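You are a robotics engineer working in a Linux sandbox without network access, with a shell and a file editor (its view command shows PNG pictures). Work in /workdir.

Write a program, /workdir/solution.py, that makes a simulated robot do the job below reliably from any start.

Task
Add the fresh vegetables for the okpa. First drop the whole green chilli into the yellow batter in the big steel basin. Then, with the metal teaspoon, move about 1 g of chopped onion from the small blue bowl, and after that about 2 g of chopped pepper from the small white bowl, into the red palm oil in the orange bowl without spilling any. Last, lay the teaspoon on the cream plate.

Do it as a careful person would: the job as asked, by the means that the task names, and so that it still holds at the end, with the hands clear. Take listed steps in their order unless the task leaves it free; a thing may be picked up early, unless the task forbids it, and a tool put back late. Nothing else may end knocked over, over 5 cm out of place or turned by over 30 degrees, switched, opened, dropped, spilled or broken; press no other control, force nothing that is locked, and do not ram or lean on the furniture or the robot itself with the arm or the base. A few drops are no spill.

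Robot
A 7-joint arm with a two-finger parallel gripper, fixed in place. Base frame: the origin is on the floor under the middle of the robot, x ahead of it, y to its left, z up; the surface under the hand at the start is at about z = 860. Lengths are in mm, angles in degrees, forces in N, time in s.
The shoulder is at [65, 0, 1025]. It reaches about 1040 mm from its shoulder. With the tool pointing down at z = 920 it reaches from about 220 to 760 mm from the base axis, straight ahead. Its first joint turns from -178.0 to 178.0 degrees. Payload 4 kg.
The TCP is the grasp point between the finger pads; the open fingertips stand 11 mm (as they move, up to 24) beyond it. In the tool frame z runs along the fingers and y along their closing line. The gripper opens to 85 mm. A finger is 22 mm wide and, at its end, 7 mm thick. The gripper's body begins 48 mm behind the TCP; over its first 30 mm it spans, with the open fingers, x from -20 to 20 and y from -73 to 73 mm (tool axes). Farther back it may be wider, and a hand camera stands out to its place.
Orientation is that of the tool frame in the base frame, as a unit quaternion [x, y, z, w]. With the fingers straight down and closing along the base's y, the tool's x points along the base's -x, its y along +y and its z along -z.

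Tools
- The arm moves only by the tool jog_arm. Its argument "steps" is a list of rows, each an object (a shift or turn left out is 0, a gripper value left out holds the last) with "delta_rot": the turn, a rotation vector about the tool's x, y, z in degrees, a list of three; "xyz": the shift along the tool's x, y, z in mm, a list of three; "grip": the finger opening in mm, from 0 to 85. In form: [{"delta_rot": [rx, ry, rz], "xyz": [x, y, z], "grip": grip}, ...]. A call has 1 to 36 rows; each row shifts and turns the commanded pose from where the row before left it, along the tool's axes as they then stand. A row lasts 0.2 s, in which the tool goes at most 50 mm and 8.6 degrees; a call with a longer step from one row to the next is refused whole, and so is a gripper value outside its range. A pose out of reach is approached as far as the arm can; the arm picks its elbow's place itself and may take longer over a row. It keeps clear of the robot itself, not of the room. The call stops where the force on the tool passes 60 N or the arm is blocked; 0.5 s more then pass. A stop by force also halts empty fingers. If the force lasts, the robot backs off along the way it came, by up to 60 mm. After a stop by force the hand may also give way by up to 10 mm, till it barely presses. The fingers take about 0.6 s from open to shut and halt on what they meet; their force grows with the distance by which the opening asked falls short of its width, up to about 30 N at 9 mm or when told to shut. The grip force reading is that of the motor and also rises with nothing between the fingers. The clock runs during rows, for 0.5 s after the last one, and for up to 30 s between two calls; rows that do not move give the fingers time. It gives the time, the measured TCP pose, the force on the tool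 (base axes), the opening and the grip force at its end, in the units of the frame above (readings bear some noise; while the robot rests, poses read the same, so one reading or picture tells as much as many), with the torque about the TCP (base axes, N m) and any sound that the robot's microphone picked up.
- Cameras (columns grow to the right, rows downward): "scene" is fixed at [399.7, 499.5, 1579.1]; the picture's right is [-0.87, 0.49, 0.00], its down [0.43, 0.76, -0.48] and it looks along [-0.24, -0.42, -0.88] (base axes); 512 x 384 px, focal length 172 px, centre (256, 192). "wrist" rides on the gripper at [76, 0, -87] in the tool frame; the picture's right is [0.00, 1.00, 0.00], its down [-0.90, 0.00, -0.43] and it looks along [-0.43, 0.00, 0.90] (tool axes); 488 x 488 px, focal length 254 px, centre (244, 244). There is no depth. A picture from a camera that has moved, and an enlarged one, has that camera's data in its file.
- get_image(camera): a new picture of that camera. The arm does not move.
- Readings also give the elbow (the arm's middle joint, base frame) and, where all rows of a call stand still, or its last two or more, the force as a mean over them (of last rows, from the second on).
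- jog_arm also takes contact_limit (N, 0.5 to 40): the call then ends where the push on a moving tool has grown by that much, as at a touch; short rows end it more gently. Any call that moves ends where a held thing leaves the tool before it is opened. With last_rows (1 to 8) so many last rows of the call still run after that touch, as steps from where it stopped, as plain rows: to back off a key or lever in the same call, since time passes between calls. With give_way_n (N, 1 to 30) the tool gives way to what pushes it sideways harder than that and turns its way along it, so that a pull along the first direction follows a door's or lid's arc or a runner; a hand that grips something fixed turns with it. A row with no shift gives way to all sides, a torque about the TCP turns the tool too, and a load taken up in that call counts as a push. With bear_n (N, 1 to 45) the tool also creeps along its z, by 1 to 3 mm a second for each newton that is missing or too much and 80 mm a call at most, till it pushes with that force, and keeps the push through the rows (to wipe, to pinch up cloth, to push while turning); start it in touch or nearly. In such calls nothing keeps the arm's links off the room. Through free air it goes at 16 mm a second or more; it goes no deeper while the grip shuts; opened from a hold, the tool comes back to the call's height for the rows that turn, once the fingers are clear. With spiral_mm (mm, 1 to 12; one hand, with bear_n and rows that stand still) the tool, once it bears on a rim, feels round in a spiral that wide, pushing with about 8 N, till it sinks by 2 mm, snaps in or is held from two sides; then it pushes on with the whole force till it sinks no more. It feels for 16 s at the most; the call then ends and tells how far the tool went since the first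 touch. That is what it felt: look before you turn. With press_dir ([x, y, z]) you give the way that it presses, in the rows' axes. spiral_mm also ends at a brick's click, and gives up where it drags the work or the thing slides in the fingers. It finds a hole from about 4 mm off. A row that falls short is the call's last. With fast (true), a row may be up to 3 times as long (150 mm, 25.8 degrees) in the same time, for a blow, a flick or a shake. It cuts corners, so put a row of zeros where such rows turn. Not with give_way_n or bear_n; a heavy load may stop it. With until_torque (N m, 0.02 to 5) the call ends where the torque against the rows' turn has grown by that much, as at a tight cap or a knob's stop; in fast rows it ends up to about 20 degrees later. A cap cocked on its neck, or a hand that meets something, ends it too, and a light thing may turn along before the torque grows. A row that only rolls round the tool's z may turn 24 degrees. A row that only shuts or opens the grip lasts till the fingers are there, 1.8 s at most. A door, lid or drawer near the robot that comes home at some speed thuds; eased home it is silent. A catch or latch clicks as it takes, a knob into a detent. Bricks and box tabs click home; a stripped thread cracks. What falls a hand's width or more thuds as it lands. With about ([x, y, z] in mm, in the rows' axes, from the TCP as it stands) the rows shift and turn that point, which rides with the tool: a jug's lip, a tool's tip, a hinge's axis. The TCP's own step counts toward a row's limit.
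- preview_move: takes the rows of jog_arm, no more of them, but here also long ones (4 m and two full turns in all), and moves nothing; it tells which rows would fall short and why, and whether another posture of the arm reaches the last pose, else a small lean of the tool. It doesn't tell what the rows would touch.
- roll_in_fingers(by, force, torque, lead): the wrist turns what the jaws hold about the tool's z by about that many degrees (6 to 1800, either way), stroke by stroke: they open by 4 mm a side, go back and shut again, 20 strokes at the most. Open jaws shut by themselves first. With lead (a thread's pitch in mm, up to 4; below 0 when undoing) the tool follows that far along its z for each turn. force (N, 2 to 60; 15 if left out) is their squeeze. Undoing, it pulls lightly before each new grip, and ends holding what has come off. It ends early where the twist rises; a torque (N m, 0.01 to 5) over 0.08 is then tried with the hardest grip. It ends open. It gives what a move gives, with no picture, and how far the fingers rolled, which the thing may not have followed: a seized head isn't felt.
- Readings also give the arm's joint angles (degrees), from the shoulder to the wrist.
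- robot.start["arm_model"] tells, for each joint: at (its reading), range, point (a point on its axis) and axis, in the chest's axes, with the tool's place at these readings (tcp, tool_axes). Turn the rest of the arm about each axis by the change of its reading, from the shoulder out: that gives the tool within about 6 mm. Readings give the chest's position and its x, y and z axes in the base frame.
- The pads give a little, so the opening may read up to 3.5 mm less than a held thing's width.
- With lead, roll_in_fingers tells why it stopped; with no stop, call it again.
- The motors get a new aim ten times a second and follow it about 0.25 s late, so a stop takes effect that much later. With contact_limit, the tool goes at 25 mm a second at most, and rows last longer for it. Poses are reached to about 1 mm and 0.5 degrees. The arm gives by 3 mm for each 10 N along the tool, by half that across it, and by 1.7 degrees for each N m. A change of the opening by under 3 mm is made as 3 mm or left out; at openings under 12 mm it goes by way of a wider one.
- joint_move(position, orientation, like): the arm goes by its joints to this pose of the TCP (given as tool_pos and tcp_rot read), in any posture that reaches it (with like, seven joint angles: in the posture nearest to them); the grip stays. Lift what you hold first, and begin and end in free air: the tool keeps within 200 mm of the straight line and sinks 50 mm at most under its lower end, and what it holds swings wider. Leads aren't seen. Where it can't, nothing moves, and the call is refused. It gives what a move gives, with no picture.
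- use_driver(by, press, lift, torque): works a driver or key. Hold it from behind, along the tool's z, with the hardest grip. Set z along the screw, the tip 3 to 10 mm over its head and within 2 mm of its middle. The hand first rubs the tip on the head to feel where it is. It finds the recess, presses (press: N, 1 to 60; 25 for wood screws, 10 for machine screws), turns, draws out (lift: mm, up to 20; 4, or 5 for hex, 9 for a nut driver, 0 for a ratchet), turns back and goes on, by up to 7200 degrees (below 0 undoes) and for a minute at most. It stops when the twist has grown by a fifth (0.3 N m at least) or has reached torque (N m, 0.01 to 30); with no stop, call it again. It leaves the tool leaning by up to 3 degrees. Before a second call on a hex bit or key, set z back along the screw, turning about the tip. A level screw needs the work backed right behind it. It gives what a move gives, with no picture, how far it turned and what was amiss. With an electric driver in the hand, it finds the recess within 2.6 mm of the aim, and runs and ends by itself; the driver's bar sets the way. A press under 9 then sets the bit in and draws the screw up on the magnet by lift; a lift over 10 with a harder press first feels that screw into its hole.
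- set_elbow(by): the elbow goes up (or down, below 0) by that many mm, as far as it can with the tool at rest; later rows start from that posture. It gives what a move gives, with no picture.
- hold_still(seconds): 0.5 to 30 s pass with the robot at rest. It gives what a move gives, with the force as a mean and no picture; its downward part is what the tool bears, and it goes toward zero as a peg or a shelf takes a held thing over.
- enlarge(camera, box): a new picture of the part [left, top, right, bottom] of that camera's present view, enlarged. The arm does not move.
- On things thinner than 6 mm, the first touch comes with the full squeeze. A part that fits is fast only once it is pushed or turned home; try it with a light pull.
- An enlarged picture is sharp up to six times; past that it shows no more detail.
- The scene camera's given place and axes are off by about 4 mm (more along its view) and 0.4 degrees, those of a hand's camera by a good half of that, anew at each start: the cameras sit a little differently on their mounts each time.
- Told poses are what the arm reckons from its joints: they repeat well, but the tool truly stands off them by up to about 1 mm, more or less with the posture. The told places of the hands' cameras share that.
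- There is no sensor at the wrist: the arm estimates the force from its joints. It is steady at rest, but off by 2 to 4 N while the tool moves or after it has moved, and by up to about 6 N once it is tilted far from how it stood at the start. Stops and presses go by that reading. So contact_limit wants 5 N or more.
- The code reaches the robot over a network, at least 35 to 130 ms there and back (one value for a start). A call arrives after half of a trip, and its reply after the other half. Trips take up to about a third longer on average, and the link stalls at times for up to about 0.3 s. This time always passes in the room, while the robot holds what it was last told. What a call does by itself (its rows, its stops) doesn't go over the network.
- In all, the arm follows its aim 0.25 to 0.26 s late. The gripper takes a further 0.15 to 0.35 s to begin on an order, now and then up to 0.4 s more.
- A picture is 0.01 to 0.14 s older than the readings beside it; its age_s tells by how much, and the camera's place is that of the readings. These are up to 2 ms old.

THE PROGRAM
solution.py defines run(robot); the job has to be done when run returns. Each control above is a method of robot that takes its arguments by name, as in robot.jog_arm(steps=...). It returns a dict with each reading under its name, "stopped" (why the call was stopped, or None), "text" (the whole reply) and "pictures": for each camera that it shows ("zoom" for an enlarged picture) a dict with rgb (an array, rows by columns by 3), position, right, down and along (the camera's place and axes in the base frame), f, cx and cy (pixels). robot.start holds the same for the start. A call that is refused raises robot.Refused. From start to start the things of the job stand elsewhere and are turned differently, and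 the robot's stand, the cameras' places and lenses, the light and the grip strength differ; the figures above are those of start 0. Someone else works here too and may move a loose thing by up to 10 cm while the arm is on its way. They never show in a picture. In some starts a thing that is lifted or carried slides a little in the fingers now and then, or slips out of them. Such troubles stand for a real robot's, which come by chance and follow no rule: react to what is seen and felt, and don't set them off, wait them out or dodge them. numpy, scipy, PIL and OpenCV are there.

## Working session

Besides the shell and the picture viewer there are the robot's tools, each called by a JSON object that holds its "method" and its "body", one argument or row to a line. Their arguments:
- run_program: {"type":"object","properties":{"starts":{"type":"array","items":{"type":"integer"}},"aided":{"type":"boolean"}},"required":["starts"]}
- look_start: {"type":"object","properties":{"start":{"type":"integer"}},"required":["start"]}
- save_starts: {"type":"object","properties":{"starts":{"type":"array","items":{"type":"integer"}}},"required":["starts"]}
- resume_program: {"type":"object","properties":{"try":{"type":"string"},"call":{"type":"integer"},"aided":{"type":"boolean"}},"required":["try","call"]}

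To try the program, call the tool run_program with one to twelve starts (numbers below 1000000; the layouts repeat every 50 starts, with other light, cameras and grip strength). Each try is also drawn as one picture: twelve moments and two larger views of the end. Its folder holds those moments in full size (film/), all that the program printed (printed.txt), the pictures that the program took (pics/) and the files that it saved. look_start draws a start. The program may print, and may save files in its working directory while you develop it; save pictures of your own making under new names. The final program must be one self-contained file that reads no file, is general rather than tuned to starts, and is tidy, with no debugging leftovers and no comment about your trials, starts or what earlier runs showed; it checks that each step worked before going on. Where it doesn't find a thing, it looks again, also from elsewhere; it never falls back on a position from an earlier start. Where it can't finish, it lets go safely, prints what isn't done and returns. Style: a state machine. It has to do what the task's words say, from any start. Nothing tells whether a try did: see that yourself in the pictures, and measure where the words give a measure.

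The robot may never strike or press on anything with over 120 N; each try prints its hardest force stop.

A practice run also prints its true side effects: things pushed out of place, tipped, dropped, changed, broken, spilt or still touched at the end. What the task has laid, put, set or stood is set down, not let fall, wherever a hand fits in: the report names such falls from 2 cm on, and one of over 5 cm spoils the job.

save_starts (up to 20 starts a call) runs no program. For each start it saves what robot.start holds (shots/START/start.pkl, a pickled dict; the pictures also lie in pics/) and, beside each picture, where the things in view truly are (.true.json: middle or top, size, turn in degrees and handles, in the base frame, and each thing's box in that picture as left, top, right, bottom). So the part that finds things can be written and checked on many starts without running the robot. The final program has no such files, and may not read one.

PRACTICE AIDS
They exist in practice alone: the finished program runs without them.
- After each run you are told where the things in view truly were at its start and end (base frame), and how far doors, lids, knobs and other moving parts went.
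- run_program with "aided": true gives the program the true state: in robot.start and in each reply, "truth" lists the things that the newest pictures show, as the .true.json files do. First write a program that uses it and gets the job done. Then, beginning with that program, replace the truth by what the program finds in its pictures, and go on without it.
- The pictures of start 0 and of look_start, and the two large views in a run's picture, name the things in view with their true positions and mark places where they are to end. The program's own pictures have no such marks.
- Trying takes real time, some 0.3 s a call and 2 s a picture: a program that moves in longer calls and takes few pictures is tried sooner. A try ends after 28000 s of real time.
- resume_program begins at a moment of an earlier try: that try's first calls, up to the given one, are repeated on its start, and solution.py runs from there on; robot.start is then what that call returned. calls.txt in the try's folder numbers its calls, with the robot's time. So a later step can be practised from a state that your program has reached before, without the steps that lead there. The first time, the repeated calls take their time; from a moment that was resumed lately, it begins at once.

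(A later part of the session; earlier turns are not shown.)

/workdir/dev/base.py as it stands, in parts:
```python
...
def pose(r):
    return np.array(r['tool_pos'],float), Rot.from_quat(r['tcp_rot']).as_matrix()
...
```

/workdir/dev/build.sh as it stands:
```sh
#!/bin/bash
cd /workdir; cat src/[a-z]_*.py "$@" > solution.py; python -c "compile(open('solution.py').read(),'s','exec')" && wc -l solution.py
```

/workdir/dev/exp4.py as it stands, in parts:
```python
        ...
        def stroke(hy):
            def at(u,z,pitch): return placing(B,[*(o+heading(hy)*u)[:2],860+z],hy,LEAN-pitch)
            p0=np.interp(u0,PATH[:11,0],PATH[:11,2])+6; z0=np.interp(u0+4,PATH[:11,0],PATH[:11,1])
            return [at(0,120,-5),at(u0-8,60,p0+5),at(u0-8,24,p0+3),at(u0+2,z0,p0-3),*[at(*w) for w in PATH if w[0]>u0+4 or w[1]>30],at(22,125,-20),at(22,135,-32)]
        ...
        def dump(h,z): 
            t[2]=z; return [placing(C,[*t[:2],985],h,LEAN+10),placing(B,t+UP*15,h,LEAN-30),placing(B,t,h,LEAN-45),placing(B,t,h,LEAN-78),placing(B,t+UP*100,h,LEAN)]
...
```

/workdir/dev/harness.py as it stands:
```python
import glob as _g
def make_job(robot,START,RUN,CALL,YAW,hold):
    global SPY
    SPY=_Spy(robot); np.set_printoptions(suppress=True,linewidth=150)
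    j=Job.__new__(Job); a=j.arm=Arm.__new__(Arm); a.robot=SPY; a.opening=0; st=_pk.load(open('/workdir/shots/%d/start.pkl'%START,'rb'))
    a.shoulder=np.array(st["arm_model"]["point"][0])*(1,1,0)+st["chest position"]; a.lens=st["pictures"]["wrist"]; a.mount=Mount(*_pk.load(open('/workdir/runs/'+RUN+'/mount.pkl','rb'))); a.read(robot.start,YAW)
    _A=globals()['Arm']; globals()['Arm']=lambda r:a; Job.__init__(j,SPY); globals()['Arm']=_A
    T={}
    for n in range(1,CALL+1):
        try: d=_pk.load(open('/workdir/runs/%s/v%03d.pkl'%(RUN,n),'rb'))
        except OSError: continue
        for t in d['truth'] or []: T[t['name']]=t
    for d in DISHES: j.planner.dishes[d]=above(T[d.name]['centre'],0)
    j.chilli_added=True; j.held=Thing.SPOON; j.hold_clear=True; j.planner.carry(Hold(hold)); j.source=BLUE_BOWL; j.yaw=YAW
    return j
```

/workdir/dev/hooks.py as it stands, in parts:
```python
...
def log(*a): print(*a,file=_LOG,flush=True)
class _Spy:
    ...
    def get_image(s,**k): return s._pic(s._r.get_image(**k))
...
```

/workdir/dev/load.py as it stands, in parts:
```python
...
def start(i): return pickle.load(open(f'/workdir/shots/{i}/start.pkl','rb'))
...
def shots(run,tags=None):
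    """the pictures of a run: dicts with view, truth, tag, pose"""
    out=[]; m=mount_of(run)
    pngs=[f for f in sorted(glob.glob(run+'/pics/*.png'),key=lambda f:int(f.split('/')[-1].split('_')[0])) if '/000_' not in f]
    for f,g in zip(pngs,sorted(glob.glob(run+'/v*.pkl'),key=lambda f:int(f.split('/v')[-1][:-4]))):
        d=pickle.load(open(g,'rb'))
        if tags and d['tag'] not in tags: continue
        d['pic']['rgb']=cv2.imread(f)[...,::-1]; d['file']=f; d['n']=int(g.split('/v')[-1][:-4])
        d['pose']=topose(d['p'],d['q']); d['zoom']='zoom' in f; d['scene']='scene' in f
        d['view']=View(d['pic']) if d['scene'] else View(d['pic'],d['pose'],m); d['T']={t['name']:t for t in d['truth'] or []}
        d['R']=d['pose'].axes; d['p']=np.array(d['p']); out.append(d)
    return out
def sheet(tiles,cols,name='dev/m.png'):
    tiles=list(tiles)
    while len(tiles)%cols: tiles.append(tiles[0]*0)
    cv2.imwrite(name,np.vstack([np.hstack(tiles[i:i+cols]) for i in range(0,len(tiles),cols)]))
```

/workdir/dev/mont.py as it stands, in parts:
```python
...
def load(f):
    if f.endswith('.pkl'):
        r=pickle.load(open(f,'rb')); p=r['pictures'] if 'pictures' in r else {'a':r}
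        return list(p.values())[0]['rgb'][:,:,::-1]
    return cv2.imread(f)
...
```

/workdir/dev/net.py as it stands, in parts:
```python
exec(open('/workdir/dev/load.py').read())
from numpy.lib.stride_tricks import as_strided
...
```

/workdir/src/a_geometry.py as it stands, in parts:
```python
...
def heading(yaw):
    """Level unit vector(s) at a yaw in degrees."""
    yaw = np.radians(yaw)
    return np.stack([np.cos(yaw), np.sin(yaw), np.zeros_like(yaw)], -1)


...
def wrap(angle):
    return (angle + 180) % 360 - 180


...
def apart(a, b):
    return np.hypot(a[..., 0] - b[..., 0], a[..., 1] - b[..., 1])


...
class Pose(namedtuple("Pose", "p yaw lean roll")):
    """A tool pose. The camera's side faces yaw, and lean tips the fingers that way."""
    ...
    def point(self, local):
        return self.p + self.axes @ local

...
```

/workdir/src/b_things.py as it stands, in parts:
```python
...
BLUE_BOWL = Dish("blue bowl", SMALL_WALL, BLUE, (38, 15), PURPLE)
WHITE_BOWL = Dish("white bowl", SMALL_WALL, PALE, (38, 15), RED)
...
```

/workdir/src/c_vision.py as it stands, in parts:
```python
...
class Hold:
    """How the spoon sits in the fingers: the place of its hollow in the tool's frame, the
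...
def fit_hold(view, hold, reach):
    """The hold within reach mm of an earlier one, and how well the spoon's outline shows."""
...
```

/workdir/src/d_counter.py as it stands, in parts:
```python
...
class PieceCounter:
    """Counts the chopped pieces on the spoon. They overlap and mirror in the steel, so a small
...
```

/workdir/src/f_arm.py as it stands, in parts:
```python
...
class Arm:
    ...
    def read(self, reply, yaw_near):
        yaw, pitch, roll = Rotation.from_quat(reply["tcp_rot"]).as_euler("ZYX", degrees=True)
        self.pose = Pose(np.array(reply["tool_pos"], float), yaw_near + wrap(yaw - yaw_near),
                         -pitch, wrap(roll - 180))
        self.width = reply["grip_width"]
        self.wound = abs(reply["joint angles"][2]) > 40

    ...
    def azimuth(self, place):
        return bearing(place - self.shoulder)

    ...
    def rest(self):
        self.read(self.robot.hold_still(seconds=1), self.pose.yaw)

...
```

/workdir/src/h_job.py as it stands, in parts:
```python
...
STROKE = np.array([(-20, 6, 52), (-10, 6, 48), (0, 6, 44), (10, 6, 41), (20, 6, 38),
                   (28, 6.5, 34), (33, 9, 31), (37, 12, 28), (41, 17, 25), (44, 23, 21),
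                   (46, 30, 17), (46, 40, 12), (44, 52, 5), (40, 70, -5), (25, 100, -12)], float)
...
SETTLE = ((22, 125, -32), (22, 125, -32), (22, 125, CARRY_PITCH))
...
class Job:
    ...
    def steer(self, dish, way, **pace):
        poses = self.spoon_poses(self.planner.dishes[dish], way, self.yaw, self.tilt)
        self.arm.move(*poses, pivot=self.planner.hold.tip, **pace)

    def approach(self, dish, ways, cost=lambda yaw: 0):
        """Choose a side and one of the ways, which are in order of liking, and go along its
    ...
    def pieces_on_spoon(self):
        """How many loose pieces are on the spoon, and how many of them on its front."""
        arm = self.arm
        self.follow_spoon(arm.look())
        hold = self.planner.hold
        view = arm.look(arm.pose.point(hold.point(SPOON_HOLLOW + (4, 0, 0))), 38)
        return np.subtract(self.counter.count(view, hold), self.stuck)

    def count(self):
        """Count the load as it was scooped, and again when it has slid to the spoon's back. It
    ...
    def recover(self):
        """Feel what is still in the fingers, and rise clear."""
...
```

View /workdir/dev/m.png

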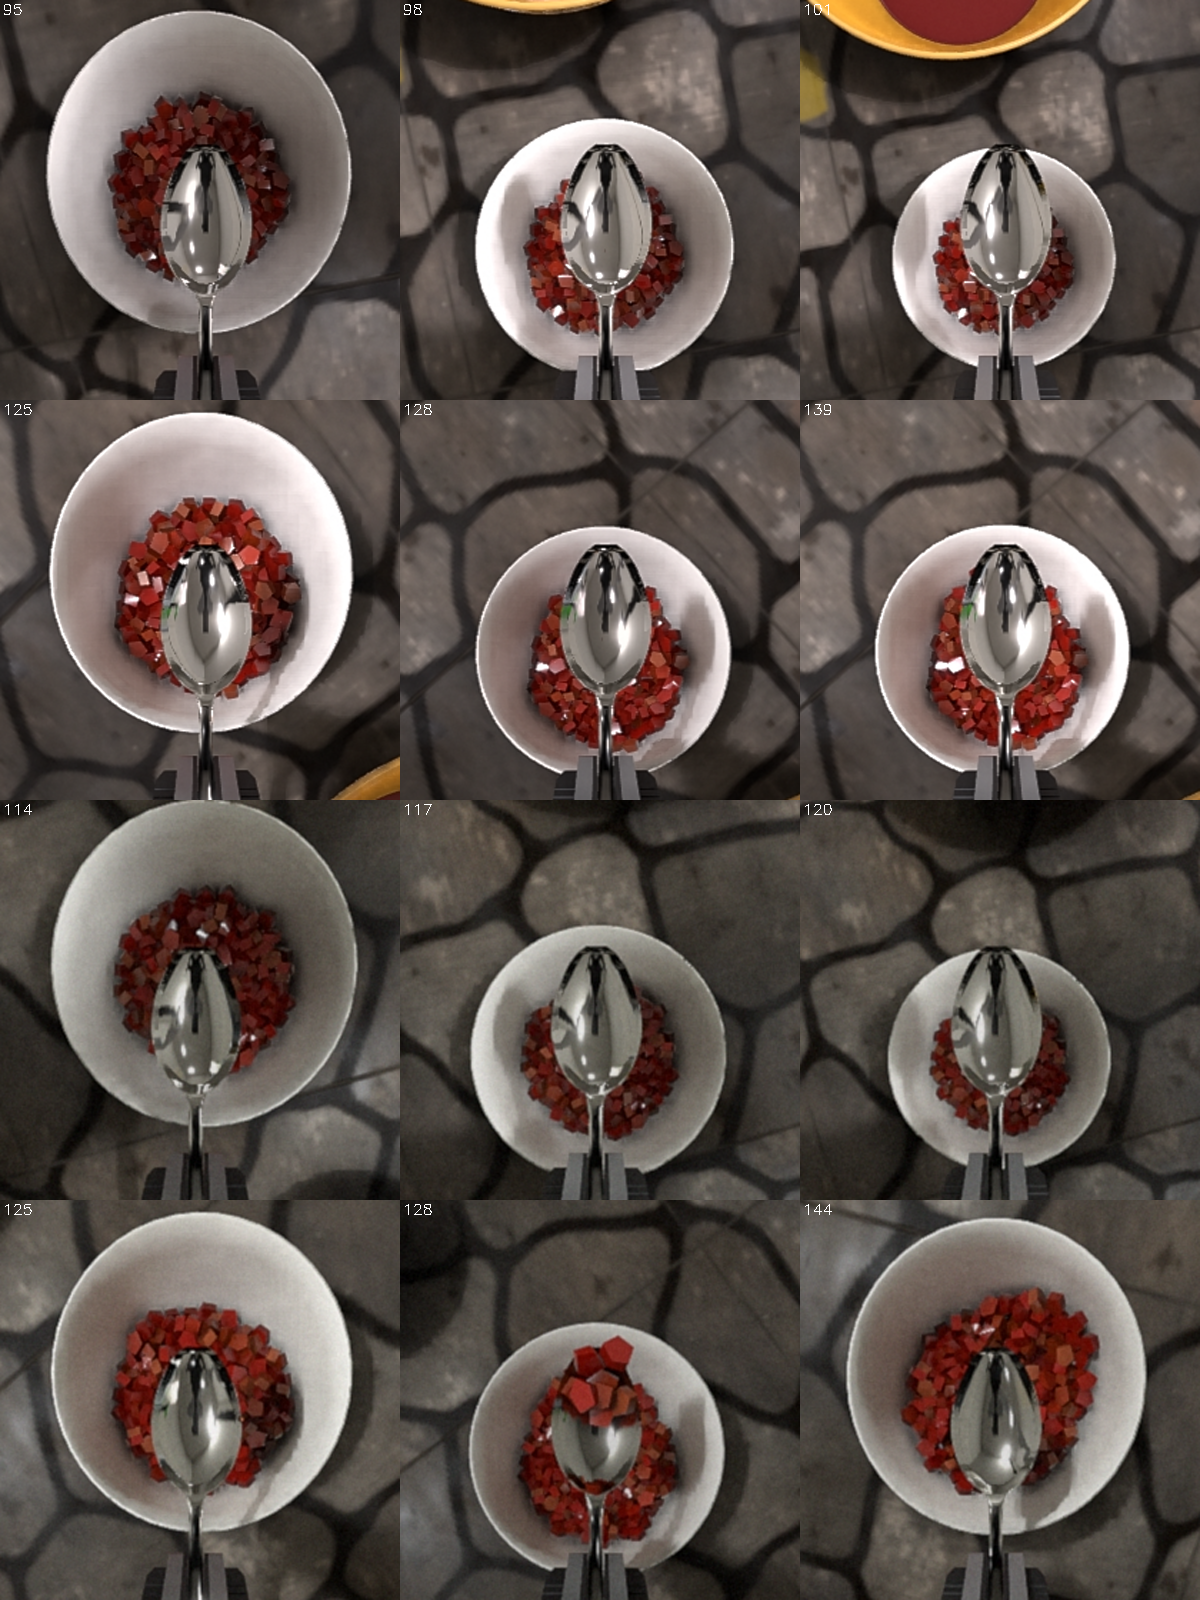

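```bash
cd /workdir && python - <<'EOF'
exec(open('/workdir/dev/load.py').read())
T=[]
S={d['n']:d for d in shots('runs/089_start57')}
for n in (128,129,131,132,136,147):
    im=np.ascontiguousarray(S[n]['pic']['rgb'][...,::-1])
    if not S[n]['zoom']: im=im[0:340,74:414]
    im=cv2.resize(im,(420,420),interpolation=cv2.INTER_CUBIC); cv2.putText(im,str(n)+' age %.2f'%S[n]['pic'].get('age_s',-1),(2,14),0,.5,(255,255,255),1); T.append(im)
sheet(T,3)
EOF
sed -n 125,135p runs/089_start57/calls.txt | cut -c1-200
```

```text
125 187.5 s get_image
126 190.9 s jog_arm
127 194.9 s jog_arm
128 195.0 s get_image
129 195.4 s enlarge
130 198.2 s jog_arm
131 198.4 s get_image
132 198.8 s enlarge
133 199.0 s preview_move
134 201.6 s jog_arm
135 203.1 s jog_arm
```

View /workdir/dev/m.png

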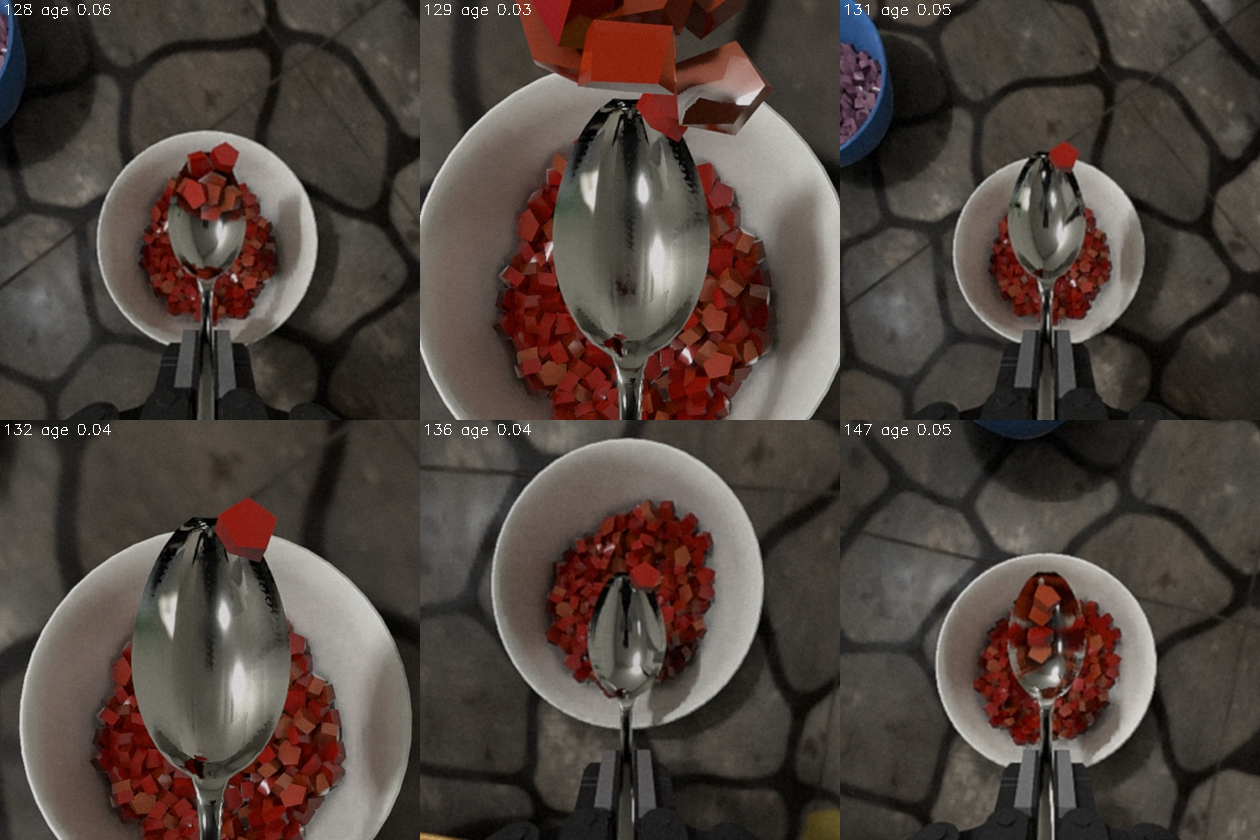

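```bash
cd /workdir && cat > dev/res10.py <<'EOF'
def run(robot):
    ts=[]
    for k in range(12):
        r=robot.get_image(camera='wrist'); ts.append(round(r.get('t',0)-r['pictures']['wrist'].get('age_s',0),2))
    print(robot.start['t'],ts)
EOF
dev/build.sh dev/res10.py
```

```text
1652 solution.py
```

{"method": "resume_program", "body": {
  "try": "089_start57",
  "call": 127
}}

```text
start 57: the program ran to its end; ended at 196 s after 12 calls; force stops 0; side effects: spilled 2 ml, and the words allow no drop; teaspoon is still touched; something was spilt; picture: runs/090_start57/film.png
truly, at the start (base frame, mm): chilli pepper middle [328.0, 604.0, 866.0], turned 77.0 degrees; steel basin middle [708.0, 526.0, 910.0], turned -45.0 degrees; teaspoon middle [277.0, 242.0, 867.0], turned 142.0 degrees; blue bowl middle [310.0, 419.0, 884.0], turned 97.0 degrees; orange bowl middle [559.0, 122.0, 893.0], turned 39.0 degrees; white bowl middle [482.0, 331.0, 884.0], turned -117.0 degrees; cream plate middle [738.0, -17.0, 879.0], turned -42.0 degrees; wooden stirring stick middle [71.0, 608.0, 866.0], turned -45.0 degrees
truly, at the end (base frame, mm): steel basin middle [708.0, 526.0, 910.0], turned -45.0 degrees; teaspoon middle [488.0, 287.0, 946.0], turned 98.0 degrees; blue bowl middle [310.0, 419.0, 884.0], turned 97.0 degrees; orange bowl middle [559.0, 122.0, 893.0], turned 39.0 degrees; white bowl middle [482.0, 331.0, 884.0], turned -117.0 degrees; cream plate middle [738.0, -17.0, 879.0], turned -42.0 degrees; aluminium kettle middle [907.0, 239.0, 986.0], turned 116.0 degrees; kettle lid middle [925.0, 202.0, 1004.0], turned 116.0 degrees
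truly, parts that move: top counter drawer slides from 0 (shut) to 475 (open) mm: 0 at the start, 0 to 0 on the way, 0 at the end; second counter drawer slides from 0 (shut) to 475 (open) mm: 0 at the start, 0 to 0 on the way, 0 at the end
194.9 [-0.06, -0.05, -0.05, -0.03, -0.05, -0.03, -0.04, -0.05, -0.04, -0.05, -0.04, -0.05]
```

```bash
cd /workdir && cat > dev/seq.py <<'EOF'
exec(open('/workdir/dev/load.py').read())
T=[]
fs=sorted(glob.glob(sys.argv[1]+'/pics/*.png'),key=lambda f:int(f.split('/')[-1].split('_')[0]))
for f in fs:
    im=cv2.imread(f)
    if 'wrist' in f: im=im[0:320,104:384]
    im=cv2.resize(im,(210,240),interpolation=cv2.INTER_AREA); cv2.putText(im,f.split('/')[-1][:9],(2,12),0,.4,(255,255,255),1); T.append(im)
sheet(T,6)
EOF
python dev/seq.py runs/090_start57; tail -13 runs/090_start57/calls.txt | tr '\n' ';'
```

```text
127 194.9 s jog_arm;128 195.0 s get_image;129 195.1 s get_image;130 195.3 s get_image;131 195.4 s get_image;132 195.5 s get_image;133 195.6 s get_image;134 195.7 s get_image;135 195.8 s get_image;136 196.0 s get_image;137 196.1 s get_image;138 196.2 s get_image;139 196.3 s get_image;
```

View /workdir/dev/m.png

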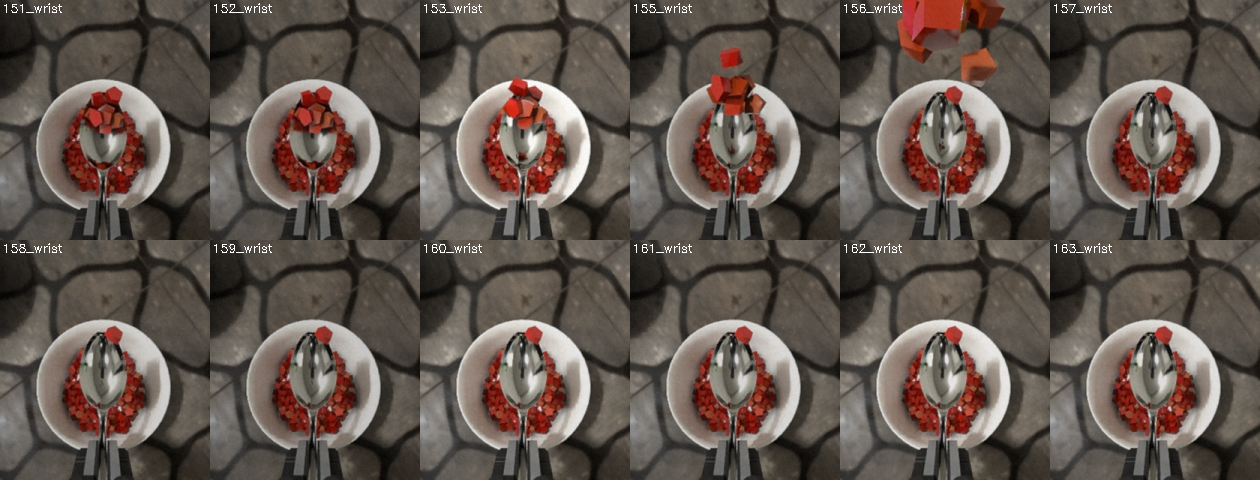

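```bash
cd /workdir && for r in runs/0[0-4]*; do n=$(ls $r/pics 2>/dev/null | grep -c zoom.png); [ $n -gt 12 ] && echo -n "$(basename $r):$n "; done; echo; ls data; ls dev
```

```text
010_start0:13 016_start2:25 017_start2:25 017_start3:13 017_start7:25 017_start9:13 018_start2:50 018_start3:50 023_start3:15 024_start1:13 025_start4:14 025_start5:13 026_start1:48 026_start4:18 027_start1:96 027_start2:75 027_start3:75 029_start10:22 029_start11:16 029_start12:86 029_start13:22 029_start6:44 029_start7:81 029_start8:58 029_start9:88 032_start14:87 032_start15:93 032_start16:87 032_start17:32 032_start18:81 032_start19:92 032_start20:103 032_start21:98 036_start22:124 036_start23:111 036_start24:119 036_start25:26 036_start26:109 036_start27:114 036_start28:131 036_start29:22 037_start25:76 037_start3:51 037_start9:42 042_start29:111 042_start30:137 042_start31:139 044_start0:27 044_start2:50 044_start4:54 
027_start1.pkl
027_start2.pkl
027_start3.pkl
029_start10.pkl
029_start11.pkl
029_start12.pkl
029_start6.pkl
029_start7.pkl
029_start8.pkl
029_start9.pkl
032_start14.pkl
032_start15.pkl
032_start16.pkl
032_start18.pkl
032_start19.pkl
032_start20.pkl
032_start21.pkl
036_start22.pkl
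036_start23.pkl
036_start24.pkl
036_start26.pkl
036_start27.pkl
036_start28.pkl
042_start29.pkl
042_start30.pkl
042_start31.pkl
cva.log
cva.pkl
cvb.log
cvb.pkl
cvc.log
cvc.pkl
e1
e2
empties.pkl
f1.net
f2.log
f2.net
hopeless.json
man.json
new
pending.json
perch_order.json
pre.log
pre.net
syn3.npy
syn3.pkl
syn4.npy
syn4.pkl
t10.pkl
base.py
build.sh
c1.py
c2.py
c3.py
cnt.py
collect.py
drop.py
ds.py
e1.py
e5.py
ev.py
exp1.py
exp2.py
exp3.py
exp4.py
fit.py
ft.py
g1.py
h1.py
h10.py
h11.py
h2.py
h3.py
h4.py
h5.py
h6.py
h7.py
h8.py
h9.py
harness.py
hooks.py
kin.py
l1.py
l2.py
l3.py
l4.py
lab.py
label.py
lib.py
load.py
m.png
m0.png
m1.png
m2.png
mass.py
mkw.py
mont.py
mv.py
net.py
ov0.png
ov1.png
ov2.png
overview.py
p1.py
p2.py
p3.py
p4.py
p5.py
p6.py
q1.py
q2.py
q3.py
q4.py
rect.py
res1.py
res10.py
res2.py
res3.py
res4.py
res5.py
res5b.py
res5c.py
res6.py
res7.py
res8.py
res9.py
seq.py
slips.py
story.sh
syn.py
t1.py
t2.py
t3.py
t4.py
t5.py
t6.py
t7.py
t8.py
t9.py
tall.py
trace.py
v1.py
v2.py
v3.py
v4.py
v5.py
weigh.py
zs.py
```

```bash
cd /workdir && cat dev/collect.py; sed -n 1,30p dev/ds.py; sed -n 60,90p runs/042_start30/log.txt | cut -c1-130
```

```text
from scipy.spatial import Delaunay
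PATIENCE.update({State.MAKE_ROOM:20,State.COUNT:45,State.POUR:45,State.SCOOP:70})
class Collector(Job):
    N=20
    def __init__(s,robot):
        super().__init__(robot); s.rng=np.random.default_rng(int(abs(robot.start['pictures']['scene']['position'][0])*100)); s.rec=[]; s.spots=None; s.pick(); s.shots=[]
    def pick(s):
        global SETTLE
        if not s.rec: s.kind=int(SPY.truth['blue bowl']['centre'][0]+SPY.truth['blue bowl']['centre'][1])%2 if 'blue bowl' in SPY.truth else 0
        k=s.kind; s.portions=[PORTIONS[k]]; s.h=s.rng.integers(*((9,18),(6,14))[k])
        p=(-20,-23,-26)[len(s.rec)%3]; SETTLE=((22,125,p),(22,125,p),(22,125,CARRY_PITCH))
        if len(s.rec)>=s.N: s.portions=[]
    def helping(s): return s.h
    def pieces_on_spoon(s):
        a=s.arm; s.follow_spoon(a.look()); h=s.planner.hold; v=a.look(a.pose.point(h.hollow),38)
        s.shots.append(dict(n=SPY.n,hold=h.values,clear=s.hold_clear)); return 1
    def count(s):
        s.shots=[]; r=Job.count(s); s.load_fits=True; return s.due()
    def find_spots(s):
        a=s.arm; T=SPY.truth; home,yaw=s.homes[Thing.SPOON]
        pts=[home+70*heading(yaw),home-70*heading(yaw),s.homes[Thing.CHILLI][0]]+[p+c for d,p in s.planner.dishes.items() for c in circle(d.wall[0][0]+15,0,8)]
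        hull=Delaunay(np.array(pts)[:,:2]); g=lattice(np.arange(-800,800,8.),np.arange(-800,800,8.),[TABLE])
        ok=(a.radius(g)>250)&(a.radius(g)<640)
        for c in circle(22,0,6): ok&=hull.find_simplex((g+c)[:,:2])>=0
        for d,p in s.planner.dishes.items(): ok&=apart(g,p)>d.wall[-1][0]+42
        for n,t in T.items():
            if 'centre' in t and 'size' in t and n not in ['teaspoon','chilli pepper']+[d.name for d in DISHES] and t['centre'][2]>TABLE: ok&=apart(g,np.array(t['centre']))>min(max(t['size'][:2])/2,130)+45
        for u in (-60,-30,0,30,60): ok&=apart(g,home+u*heading(yaw))>50
        g=g[ok]; g=g[np.argsort(a.radius(g))]; out=[]
        while len(g): out.append(g[0]); g=g[apart(g,g[0])>72]
        pl=s.planner.dishes[PLATE]; out=out[::2]+out[1::2]
        log('spots',len(out)); return out
    def pour(s):
        a=s.arm; P=s.planner
        if s.spots is None: s.spots=s.find_spots(); s.si=0
        spot=s.spots[s.si%len(s.spots)]; s.si+=1; z=spot[2]-TABLE
        def poses(yaw,h,side):
            w=s.spoon_poses(spot,((0,110,-14),(-15,70,0),(-24,20+z,28),(-24,20+z,42),(-24,h+z,74),(-20,90,40),(0,110,-14)),yaw)
            w[3]=w[3]._replace(p=w[3].p-16*heading(yaw+90)); w[4]=w[4]._replace(p=w[4].p+20*heading(yaw+90))
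            return [w[0]._replace(p=w[0].p+side*78*heading(yaw+90))]+w
        W=P.choose([(abs(yaw-a.pose.yaw)/200+h/10+(a.radius(poses(yaw,h,side)[0].p)>560)*5,poses(yaw,h,side)) for yaw in a.azimuth(spot)+np.arange(-160,161,20) for h in (20,35,50) for side in (-1,1)],spot,P.hold.tip)
        P.go(W[0],30); s.pieces_on_spoon(); a.look(spot,68); before=SPY.n
        s.load=0; tip=P.hold.tip; src=s.portions[0].name; h=s.h
        a.move(*W[1:6],pivot=tip,mm=20,deg=5); a.move(*W[6:],W[0],pivot=tip)
        a.look(spot,68); after=SPY.n; shots=s.shots; s.shots=[]
        if len(s.rec)%5==0: s.pieces_on_spoon()
        s.rec.append(dict(settle=SETTLE[0][2],last=W[5].point(tip)[2]-TABLE,src=src,h=h,shots=shots,empty=s.shots,before=before,after=after,spot=spot)); _pk.dump(s.rec,open('rec.pkl','wb'))
        s.pick(); return s.due()
    def put_back(s):
        r=Job.put_back(s); s.load=0; return s.due()
    def report(s): print(len(s.rec),s.spoon_laid)
def run(robot):
    global SPY
    SPY=_Spy(robot); np.set_printoptions(suppress=True); j=Collector(SPY); _pk.dump(tuple(j.arm.mount),open('mount.pkl','wb')); j.run()
exec(open('/workdir/dev/load.py').read())
import os
KB=4.  # px/mm of the stored crops: u 84..16 downward, v -22..22
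GRID=lattice(84-(np.arange(272)+.5)/KB,22-(np.arange(176)+.5)/KB,[9.]).reshape(272,176,3)
def crop(d,h):
    v=d['view']; pts=d['pose'].p+(h.hollow+(GRID-SPOON_HOLLOW)@h.axes.T)@d['pose'].axes.T
    return v.sample(cv2.GaussianBlur(v.rgb,(0,0),.6),pts)
def table(v,spot,yaw,K=3.):
    g=lattice(-np.arange(-66,66,1/K),-np.arange(-60,60,1/K),[0.]).reshape(396,360,3)@turn(yaw).T+spot+3*UP
    return v.sample(v.rgb,g)
if __name__=='__main__':
  for run in sys.argv[1:]:
    out='data/'+run.split('/')[1]+'.pkl'
    if os.path.exists(out) or not os.path.exists(run+'/rec.pkl'): continue
    S={d['n']:d for d in shots(run)}; R=pickle.load(open(run+'/rec.pkl','rb')); L=[]
    for k,r in enumerate(R):
        f=lambda s:(lambda h:dict(img=crop(S[s['n']],h),hold=h.values,clear=s['clear']))(Hold(np.r_[s['hold'],0][:6]))
        yaw=S[r['before']]['pose'].yaw
        L.append(dict(k=k,settle=r.get('settle',-32),last=r.get('last'),src=r['src'],h=r['h'],views=[f(s) for s in r['shots']],empty=[f(s) for s in r['empty']],
                      A=table(S[r['before']]['view'],r['spot'],yaw),B=table(S[r['after']]['view'],r['spot'],yaw)))
    pickle.dump(L,open(out,'wb'))
  #28 picture
  #29 t50.1 rows 1 [485 249 884] 166 0 0 F [1 1 0] w 27.7 j [ 18  36 -19 125]  
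  #30 t51.6 rows 2 [485 249 885] 166 0 0 F [1 1 0] w 14.4 j [ 18  36 -19 125]  
  #31 t53.5 rows 6 [ 485  249 1025] 166 0 0 F [ 2  0 -2] w 14.4 j [ 17  28 -22 128]  
DROP_CHILLI load 0 {}
  #33 t57.2 rows 15 [ 693  -22 1209] 61 20 -13 F [ 1  3 -1] w 14.4 j [-8 34  2 66]  
  #34 picture
    rim steel basin 0.91 [1.8 0.7]
  #36 t59.2 rows 6 [ 802   30 1020] 62 9 -17 F [0 2 0] w 14.4 j [ 4 50  6 60]  
  #37 picture
  #38 t60.5 rows 3 [801  29 949] 62 10 -17 F [ 2  2 -1] w 14.4 j [ 4 51  5 61]  
  #39 t61.9 rows 2 [801  29 949] 62 10 -17 F [ 2  2 -1] w 37.8 j [ 4 51  5 61]  
  #40 t62.9 rows 2 [ 802   28 1019] 62 10 -17 F [0 4 0] w 37.8 j [ 4 50  5 60]  
  #41 t64.2 rows 2 [ 802   28 1019] 62 10 -17 F [ 1  3 -2] w 10.1 j [ 4 50  5 60]  
PICK_SPOON load 0 {}
  #42 t65.7 rows 2 [ 802   28 1019] 62 10 -17 F [ 1  3 -2] w 19.9 j [ 4 50  5 60]  
  #44 t73.6 rows 36 [ 381  -21 1171] 179 11 0 F [2 0 1] w 19.9 j [  48   18   75 -157]  
  #45 picture
    fit_spoon r-1 q0.78 err [-1.8  0.4 -7. ] tilt 0
  #47 t76.0 rows 5 [336 -24 977] 179 12 0 F [ 2 -1  1] w 19.9 j [  53   19   73 -154]  
  #48 t77.0 rows 2 [338 -23 916] 179 12 0 F [ 2 -1  0] w 19.9 j [  46   26   68 -147]  
  #49 picture
    fit_spoon r-3 q0.68 err [-0.6  1.  -7. ] tilt 0
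  #50 t78.9 rows 1 [339 -23 887] 178 11 0 F [1 0 0] w 19.9 j [  42   29   64 -144]  
  #51 t80.3 rows 2 [339 -23 887] 178 11 0 F [1 0 1] w 6.6 j [  42   29   65 -144]  
  #52 t82.2 rows 7 [ 339  -23 1008] 178 11 0 F [ 3  0 -1] w 6.6 j [  55   16   75 -157]  
  #53 picture
    fit_hold #53 [54  0 30 12  0 -1] q0.73 depth 19 | err [1 0 0] pitch 1/1
  #54 t85.3 rows 11 [ 458  -32 1080] -94 10 0 F [ 0 -1  0] w 6.6 j [ 41  16  51 -86]  
  #55 joint_move t88.4 [  3  13   1  86  10  82 -98] None
SCOOP load 0 {}
```

```bash
cd /workdir && cat > dev/stats.py <<'EOF'
exec(open('/workdir/dev/load.py').read())
import re
C=PieceCounter()
def strokes(run):
    L=open(run+'/log.txt').read().split('\n'); S={d['n']:d for d in shots(run,['count','scoop'])}; out=[]
    for i,l in enumerate(L):
        if not l.startswith('COUNT'): continue
        jogs=[x for x in L[max(i-4,0):i] if ' rows ' in x]
        if len(jogs)<2: continue
        m=re.search(r'#(\d+) t\S+ rows \d+ \[ *(-?\d+) +(-?\d+) +(-?\d+)\] (-?\d+) (-?\d+) (-?\d+)',jogs[-2]); n=int(re.search(r'#(\d+)',jogs[-1]).group(1))
        g=list(map(float,m.groups())); pose=Pose(np.array(g[1:4]),*g[4:])
        hs=[x for x in L[i:i+4] if 'fit_hold' in x]
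        if not hs or n+2 not in S or not S[n+2]['zoom']: continue
        hv=[float(x) for x in re.search(r'\[([^\]]*)\]',hs[0]).group(1).split()]; h=Hold(np.r_[hv,0][:6])
        h,q=fit_hold(S[n+1]['view'],h,3)
        T=S[n+1]['T']; tip=pose.point(h.tip)
        b=min([k for k in ('blue bowl','white bowl') if k in T],key=lambda k:apart(tip,np.array(T[k]['centre'])))
        start=(tip-T[b]['centre'])@heading(pose.yaw)+8
        out.append((b[:4],round(start),round(float(C.count(S[n+2]['view'],h)[0]),1),n))
    return out
if __name__=='__main__':
    R={}
    for run in sys.argv[1:]:
        R[run]=o=strokes(run)
        print(run[5:],' '.join('%s%d:%.0f%s'%(b[0],s,c,'!' if c<.6 else '') for b,s,c,n in o),flush=True)
    pickle.dump(R,open('data/strokes.pkl','wb'))
EOF
timeout 570 python dev/stats.py runs/032_start{14,15,16,18,19,20,21} runs/036_start{23,24,26,27,28} runs/042_start{29,30,31} runs/044_start{0,2,4} runs/089_*
```

```text
032_start14 b-5:7 b11:4 b-2:4 b10:2 b5:1 b-8:3 w-2:11 w-1:6 w7:3 w12:5 w-3:4 w-5:4 w16:1 w12:5
032_start15 b-4:5 b13:3 b-2:4 b2:5 b8:0! b12:2 w4:8 w-3:6 w14:6 w-4:7 w19:5
032_start16 b10:4 b-2:8 b10:2 b-3:4 b-14:2 b7:0! w-2:9 w8:7 w0:5 w0:6
032_start18 b3:5 b-1:6 b4:3 b-4:3 b8:1 b8:1 w2:9 w15:5 w9:2 w15:2 w17:4 w11:3 w12:3
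032_start19 b-9:9 b-1:3 b0:2 b-5:2 b-2:0! b-3:4 w16:7 w-2:10 w0:7 w-1:4 w12:5 w13:4 w9:1 w10:4 w16:4
032_start20 b0:6 b-2:4 b5:3 b-2:3 b6:2 b6:2 w3:7 w15:7 w5:6 w17:3 w18:3 w12:3 w14:1 w-4:1
032_start21 b-1:6 b0:6 b-1:5 b3:2 b-2:3 b3:2 w6:7 w-2:10 w7:9 w16:3 w11:4 w0:4
036_start23 b3:4 b6:5 b-9:1 b13:3 b-8:2 b0:1 b13:1 b-2:1 b8:1 w7:7 w4:5 w4:6 w2:4 w15:3 w3:2 w1:2 w15:2 w15:2 w16:3 w12:0!
036_start24 b-8:4 b12:3 b-6:4 b2:3 b4:4 b8:1 b-2:0! b-20:0! b7:3 w3:9 w14:5 w14:2 w3:7 w13:3 w10:3 w10:1 w9:1 w17:0! w6:1 w17:1
036_start26 b7:4 b-2:3 b8:5 b-8:5 b-16:1 b-3:3 b-13:2 b-1:1 b-9:0! w-1:7 w6:7 w9:2 w2:0! w1:5 w4:2
036_start27 b2:5 b-16:7 b-10:3 b-10:1 b12:1 b-8:2 b9:5 b-11:1 b-12:0! w10:6 w13:5 w9:6 w13:4 w8:5 w9:3 w1:3 w15:3 w4:2 w14:4 w9:5 w9:0!
036_start28 b-8:7 b14:6 b-7:6 b1:3 b-1:1 b3:4 b-4:1 b-21:0! b9:3 w5:9 w19:7 w10:5 w1:5 w15:4 w9:2 w15:2 w11:1 w10:1 w14:0! w7:0! w14:0!
042_start29 b-11:8 b-4:3 b-6:2 b-7:5 b-7:2 b0:0! b5:0! b-10:1 b-4:0! b2:0! b4:2 b0:1 b-3:0! b7:0! b4:0! b-13:0! b0:0! b-5:2 b-11:0! b0:1
042_start30 w1:8 w6:8 w2:8 w13:3 w4:2 w0:4 w5:3 w-1:2 w-1:4 w8:4 w3:6 w-2:2 w-3:2 w12:2 w3:3 w13:2 w5:4 w4:2 w8:2 w6:1
042_start31 b-1:6 b-7:4 b-1:4 b-8:2 b0:4 b-5:2 b-7:0! b-6:2 b-1:2 b0:1 b0:1 b-2:2 b-6:4 b-9:1 b-8:1 b5:3 b-5:4 b1:3 b-2:2 b0:0! b-8:1 b5:2 b-2:1
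044_start0 b7:2 b2:6 w11:5 w9:6 w14:6
044_start2 b9:3 b9:5 b12:1 b11:1 b14:2 w13:0! w-3:0! w1:3 w-2:3 w-2:3 w0:3 w-3:7 w-2:4 w4:2 w4:2
044_start4 b8:6 b24:3 b25:3 b24:1 w12:1 w-4:8 w-3:3 w-1:8 w-1:6 w-1:2 w-3:1 w-2:1 w0:1
089_start2 b8:5 b18:1 w11:0! w-1:9 w3:0! w-1:0! w-3:2 w-1:8 w-2:4 w-3:1 w-2:2
089_start55 b9:6 w13:7 w13:5 w17:6 w18:3 w15:2 w19:0! w13:2
089_start57 b9:3 b12:7 b16:4 w14:0! w-2:0! w-1:4 w-1:8 w-1:4 w-1:5 w-2:4 w5:0! w-1:2
089_start59 b6:5 b22:6 b25:2 w12:5 w10:6 w15:9 w17:4
```

```bash
cd /workdir && ls runs/042_start30 runs/044_start2 | grep -v "^v[0-9]" ; ls -la --time-style=full-iso dev/*.py | awk '{print $7,$9}' | sort | tail -32 | cut -c1-8,19- | tr '\n' ' '; ls -ld --time-style=full-iso runs/04[2-4]* | awk '{print $7,$9}'; head -c 600 runs/042_start30/calls.txt | tail -c 200; grep -n -A14 -m3 "^SCOOP" runs/042_start30/log.txt | grep -v picture | cut -c1-120
```

```text
runs/042_start30:
calls.txt
film
film.png
log.txt
mount.pkl
pics
printed.txt
rec.pkl
solution.py

runs/044_start2:
calls.txt
film
film.png
log.txt
mount.pkl
pics
printed.txt
solution.py
19:56:00 dev/e5.py 20:04:40 dev/p2.py 20:07:06 dev/p3.py 20:08:41 dev/p4.py 20:15:12 dev/p5.py 20:15:41 dev/p6.py 20:24:31 dev/h1.py 20:25:02 dev/h2.py 20:25:27 dev/h3.py 20:26:06 dev/h4.py 20:26:31 dev/h5.py 20:27:08 dev/h6.py 20:27:48 dev/h7.py 20:29:10 dev/load.py 20:29:10 dev/h8.py 20:29:39 dev/h9.py 20:30:24 dev/h10.py 20:30:50 dev/g1.py 20:30:50 dev/v2.py 20:38:43 dev/v3.py 20:49:56 dev/v1.py 20:52:31 dev/mv.py 21:38:06 dev/tall.py 22:16:09 dev/h11.py 22:28:44 dev/lab.py 22:33:26 dev/t9.py 23:03:53 dev/q1.py 23:12:19 dev/res2.py 23:15:39 dev/q2.py 23:17:17 dev/q3.py 23:18:37 dev/hooks.py 23:18:57 dev/l1.py 02:15:07.967553788 runs/042_start29
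02:28:20.579582757 runs/042_start30
02:28:20.587582758 runs/042_start31
02:31:34.307589838 runs/043_start22
02:53:17.383637464 runs/044_start0
03:01:58.295656503 runs/044_start2
03:04:04.191661105 runs/044_start4
s preview_move
23 45.2 s jog_arm
24 45.3 s enlarge
25 45.4 s preview_move
26 47.1 s jog_arm
27 48.3 s jog_arm
28 48.3 s get_image
29 50.1 s jog_arm
30 51.6 s jog_arm
31 53.5 s jog_arm
32 53.6 s previe90:SCOOP load 0 {}
91-  #57 t90.0 rows 4 [501  30 990] -95 12 0 F [ 0 -1 -1] w 6.6 j [  12   23    0 -112]  
92-  #58 t91.2 rows 3 [500  30 956] -95 12 0 F [1 0 1] w 6.6 j [  11   25   -2 -114]  
94-    fit_hold #59 [54  0 31 13  0 -1] q0.69 depth 19 | err [1 0 0] pitch 0/1
95-    rim white bowl 0.91 [-0.1 -0.3]
96-  #60 t93.9 rows 8 [499  -5 963] -95 -39 0 F [ 2  2 -1] w 6.6 j [-33  31 -11 -56]  
97-  #61 t100.0 rows 28 [501  16 962] -95 24 0 F [0 0 0] w 6.6 j [  22   28    7 -120]  
98-COUNT load None {}
100-    fit_hold #62 [54  0 32 14  0 -1] q0.68 depth 20 | err [0 0 0] pitch -11/12
102-  #64 t102.0 rows 5 [501  19 986] -95 28 0 F [-2 -2 -1] w 6.6 j [  25   29    8 -121]  
104-    fit_hold #65 [54  0 32 14  0 -1] q0.74 depth 20 | err [1 0 0] pitch -14/15
--
118:SCOOP load 0 {}
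119-  #78 t117.4 rows 10 [435 -16 990] -26 16 0 F [0 0 1] w 6.2 j [ 15   3  11 -37]  
120-  #79 t118.6 rows 3 [434 -15 956] -26 16 0 F [-2  0  2] w 6.2 j [ 14   6  11 -37]  
122-    fit_hold #80 [43  0 34 19  0  0] q0.61 depth 18 | err [ 0  0 -1] pitch 2/4
123-    rim white bowl 0.88 [0.  0.4]
124-SET_DOWN load 0 {}
125-  #82 t123.6 rows 20 [331 -23 999] 179 19 0 F [ 1  0 -2] w 6.2 j [  24   14   35 -168]  
126-  #83 t125.0 rows 4 [330 -24 913] 178 18 0 F [ 2 -1  2] w 6.2 j [  22   22   34 -164]  
128-    fit_hold #84 [43  0 33 19  0  0] q0.75 depth 18 | err [ 1  0 -1] pitch 0/3
129-  #85 t126.9 rows 5 [330 -22 889] 179 19 0 F [3 1 1] w 6.2 j [  21   24   33 -162]  
130-  #86 t128.2 rows 2 [330 -22 889] 179 19 0 F [3 1 1] w 19.9 j [  21   24   33 -162]  
131-  #87 t129.6 rows 4 [331 -22 919] 179 18 0 F [0 0 0] w 19.9 j [  22   21   34 -164]  
132-  #88 t130.7 rows 3 [ 332  -22 1009] 179 18 0 F [ 0 -2  0] w 19.9 j [  25   13   36 -168]  
--
147:SCOOP load 0 {}
148-  #102 t146.0 rows 8 [556  -5 990] -145 11 0 F [0 1 0] w 6.6 j [  17   36   26 -139]  
149-  #103 t147.2 rows 3 [554  -4 955] -146 11 0 F [ 2 -1  0] w 6.6 j [  17   38   26 -139]  
151-    fit_hold #104 [54  0 30 13  0  0] q0.64 depth 18 | err [ 1  0 -1] pitch 1/1
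152-    rim white bowl 0.88 [-0.2 -0.6]
153-  #105 t149.9 rows 8 [525 -25 960] -145 -36 0 F [ 2  2 -1] w 6.6 j [-19  16   5 -78]  
154-  #106 t155.6 rows 26 [545 -12 961] -145 25 0 F [ 1 -1  0] w 6.6 j [  18   46   26 -141]  
155-COUNT load None {}
157-    fit_hold #107 [50  0 32 16  0  0] q0.62 depth 18 | err [ 2  1 -1] pitch -9/10
159-  #109 t157.8 rows 6 [545 -12 984] -145 30 0 F [ 1 -2  1] w 6.6 j [  18   49   27 -141]  
161-    fit_hold #110 [50  0 33 17  0 -2] q0.68 depth 18 | err [1 1 1] pitch -14/15
```

```bash
cd /workdir && grep -n -A12 -m1 "^NEXT_PORTION" runs/044_start2/log.txt | grep -v picture | cut -c1-120; grep -E "^(POUR|PUT_BACK|SCOOP)" runs/036_start23/log.txt | cut -c1-3 | tr '\n' ' '; grep -c "rim orange" runs/0{29,32,36,37,42}*/log.txt | tr '\n' ' '
```

```text
239:NEXT_PORTION load 0 {'onion': 7.0}
240-SCOOP load 0 {'onion': 7.0}
241-  #150 t242.1 rows 9 [386 419 989] -55 12 0 F [-1 -1 -1] w 6.8 j [  73   38   29 -104]  
242-  #151 t243.2 rows 3 [387 420 955] -55 11 0 F [-2 -1  0] w 6.8 j [  74   39   28 -104]  
244-    fit_hold #152 [55  0 31 13  0  2] q0.63 depth 19 | err [1 0 0] pitch 1/2
245-    rim white bowl 0.91 [0.7 0.2]
246-  #153 t245.8 rows 8 [412 390 961] -55 -36 0 F [ 0 -1 -1] w 6.8 j [ 35  35  12 -62]  
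247-  #154 t251.9 rows 27 [397 412 962] -55 24 0 F [-1 -2 -3] w 6.8 j [  80   45   35 -107]  
248-COUNT load None {'onion': 7.0}
250-    fit_hold #155 [54  0 30 13  0  2] q0.77 depth 19 | err [0 0 0] pitch -12/13
SCO SCO SCO SCO SCO SCO SCO SCO SCO SCO SCO SCO SCO SCO SCO SCO SCO SCO SCO SCO runs/029_start10/log.txt:0 runs/029_start11/log.txt:0 runs/029_start12/log.txt:0 runs/029_start13/log.txt:0 runs/029_start6/log.txt:0 runs/029_start7/log.txt:0 runs/029_start8/log.txt:0 runs/029_start9/log.txt:0 runs/032_start14/log.txt:0 runs/032_start15/log.txt:0 runs/032_start16/log.txt:0 runs/032_start17/log.txt:0 runs/032_start18/log.txt:0 runs/032_start19/log.txt:0 runs/032_start20/log.txt:0 runs/032_start21/log.txt:0 runs/036_start22/log.txt:0 runs/036_start23/log.txt:0 runs/036_start24/log.txt:0 runs/036_start25/log.txt:0 runs/036_start26/log.txt:0 runs/036_start27/log.txt:0 runs/036_start28/log.txt:0 runs/036_start29/log.txt:0 runs/037_start25/log.txt:18 runs/037_start3/log.txt:7 runs/037_start9/log.txt:10 runs/042_start29/log.txt:0 runs/042_start30/log.txt:2 runs/042_start31/log.txt:2 
```

```bash
cd /workdir && grep -n -B3 -A4 -m1 "^SCOOP" runs/089_start2/log.txt | cut -c1-130; cat > dev/res11.py <<'EOF'
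def trial(j,D,yaws,start=8,mm=14,deg=8,stroke=STROKE,back=True):
    a=j.arm
    pitch=np.interp(start+4,stroke[:6,0],stroke[:6,2])
    way=[(10,110,0),(10,75,0),(start-8,58,pitch+12),(start-8,24,pitch+10),(start+2,6,pitch+4),*stroke[stroke[:,0]>min(start+4,24)],*SETTLE]
    w=None
    while not w: w=j.approach(D,[way],lambda y:abs(wrap(y-yaws))/5)
    j.steer(D,w[:2]); j.steer(D,w[2:-3],mm=mm,deg=deg); yaw=j.yaw
    a.rest(); n=j.pieces_on_spoon()
    if n[0]>.5 and back:
        j.steer(D,[(5,69,0),(-15,42,30),(-20,40,48),(-20,48,62),(-10,90,40),(15,115,0)],mm=20,deg=6)
    return '%d:%.1f'%(yaw,n[0])
def run(robot):
    j=make_job(robot,2,'089_start2',250,Rotation.from_quat(robot.start['tcp_rot']).as_euler('ZYX',degrees=True)[0],[55,0,30,12.5,0,0]); out=[]
    j.arm.pose=j.arm.pose._replace(yaw=j.arm.azimuth(j.arm.pose.p)+wrap(j.arm.pose.yaw-j.arm.azimuth(j.arm.pose.p)-robot.start['joint angles'][6])+robot.start['joint angles'][6])
    j.planner.dishes[WHITE_BOWL]=np.array([431.,361,860]); j.planner.dishes[BLUE_BOWL]=np.array([184.,634,860])
    for k in range(8):
        try: out.append(trial(j,WHITE_BOWL,(-55,94,-15,130)[k%4],(11,3)[k>3]))
        except Trouble as t: print(t); j.recover()
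    print(' '.join(out))
EOF
dev/build.sh dev/hooks.py dev/harness.py dev/res11.py
```

```text
85-  #52 t77.7 rows 7 [ 399   88 1007] -167 11 0 F [-1  0 -1] w 7.2 j [-12  21 -36 166]  
86-  #53 picture
87-    fit_hold #53 [55  0 29 13  0  0] q0.67 depth 18 | err [ 1  0 -1] pitch 1/1
88:SCOOP load 0 {}
89-  #55 t83.8 rows 24 [256 617 986] 168 12 0 F [ 0 -3 -1] w 7.2 j [ 60  57 -28  94]  
90-  #56 t85.0 rows 3 [256 615 954] 168 12 0 F [-2 -1  0] w 7.2 j [ 59  57 -28  94]  
91-  #57 picture
92-    fit_hold #57 [55  0 30 13  0  1] q0.63 depth 18 | err [ 0 -1  0] pitch 0/1
1712 solution.py
```

{"method": "resume_program", "body": {
  "try": "089_start2",
  "call": 53
}}

```text
start 2: the program ran to its end; ended at 242 s after 81 calls; force stops 0; side effects: teaspoon is still touched; picture: runs/091_start2/film.png
truly, at the start (base frame, mm): chilli pepper middle [297.0, 407.0, 866.0], turned -172.0 degrees; steel basin middle [627.0, 643.0, 910.0], turned -146.0 degrees; teaspoon middle [387.0, 86.0, 867.0], turned -168.0 degrees; blue bowl middle [184.0, 634.0, 884.0], turned 24.0 degrees; orange bowl middle [559.0, 219.0, 893.0], turned -45.0 degrees; white bowl middle [431.0, 361.0, 884.0], turned -45.0 degrees; cream plate middle [678.0, -37.0, 879.0], turned -57.0 degrees
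truly, at the end (base frame, mm): steel basin middle [627.0, 643.0, 910.0], turned -146.0 degrees; teaspoon middle [435.0, 305.0, 975.0], turned 94.0 degrees; blue bowl middle [184.0, 634.0, 884.0], turned 24.0 degrees; orange bowl middle [559.0, 219.0, 893.0], turned -45.0 degrees; white bowl middle [431.0, 361.0, 884.0], turned -45.0 degrees; cream plate middle [678.0, -37.0, 879.0], turned -57.0 degrees; aluminium kettle middle [836.0, 239.0, 986.0], turned 116.0 degrees; kettle lid middle [854.0, 203.0, 1004.0], turned 116.0 degrees
truly, parts that move: left counter cupboard door turns from 0 (shut) to 108 (open) degrees: 0 at the start, 0 to 0 on the way, 0 at the end
-55:5.0 94:6.9 -15:5.7 94:2.9 -55:5.5 94:2.0 -15:2.4 94:2.1
```

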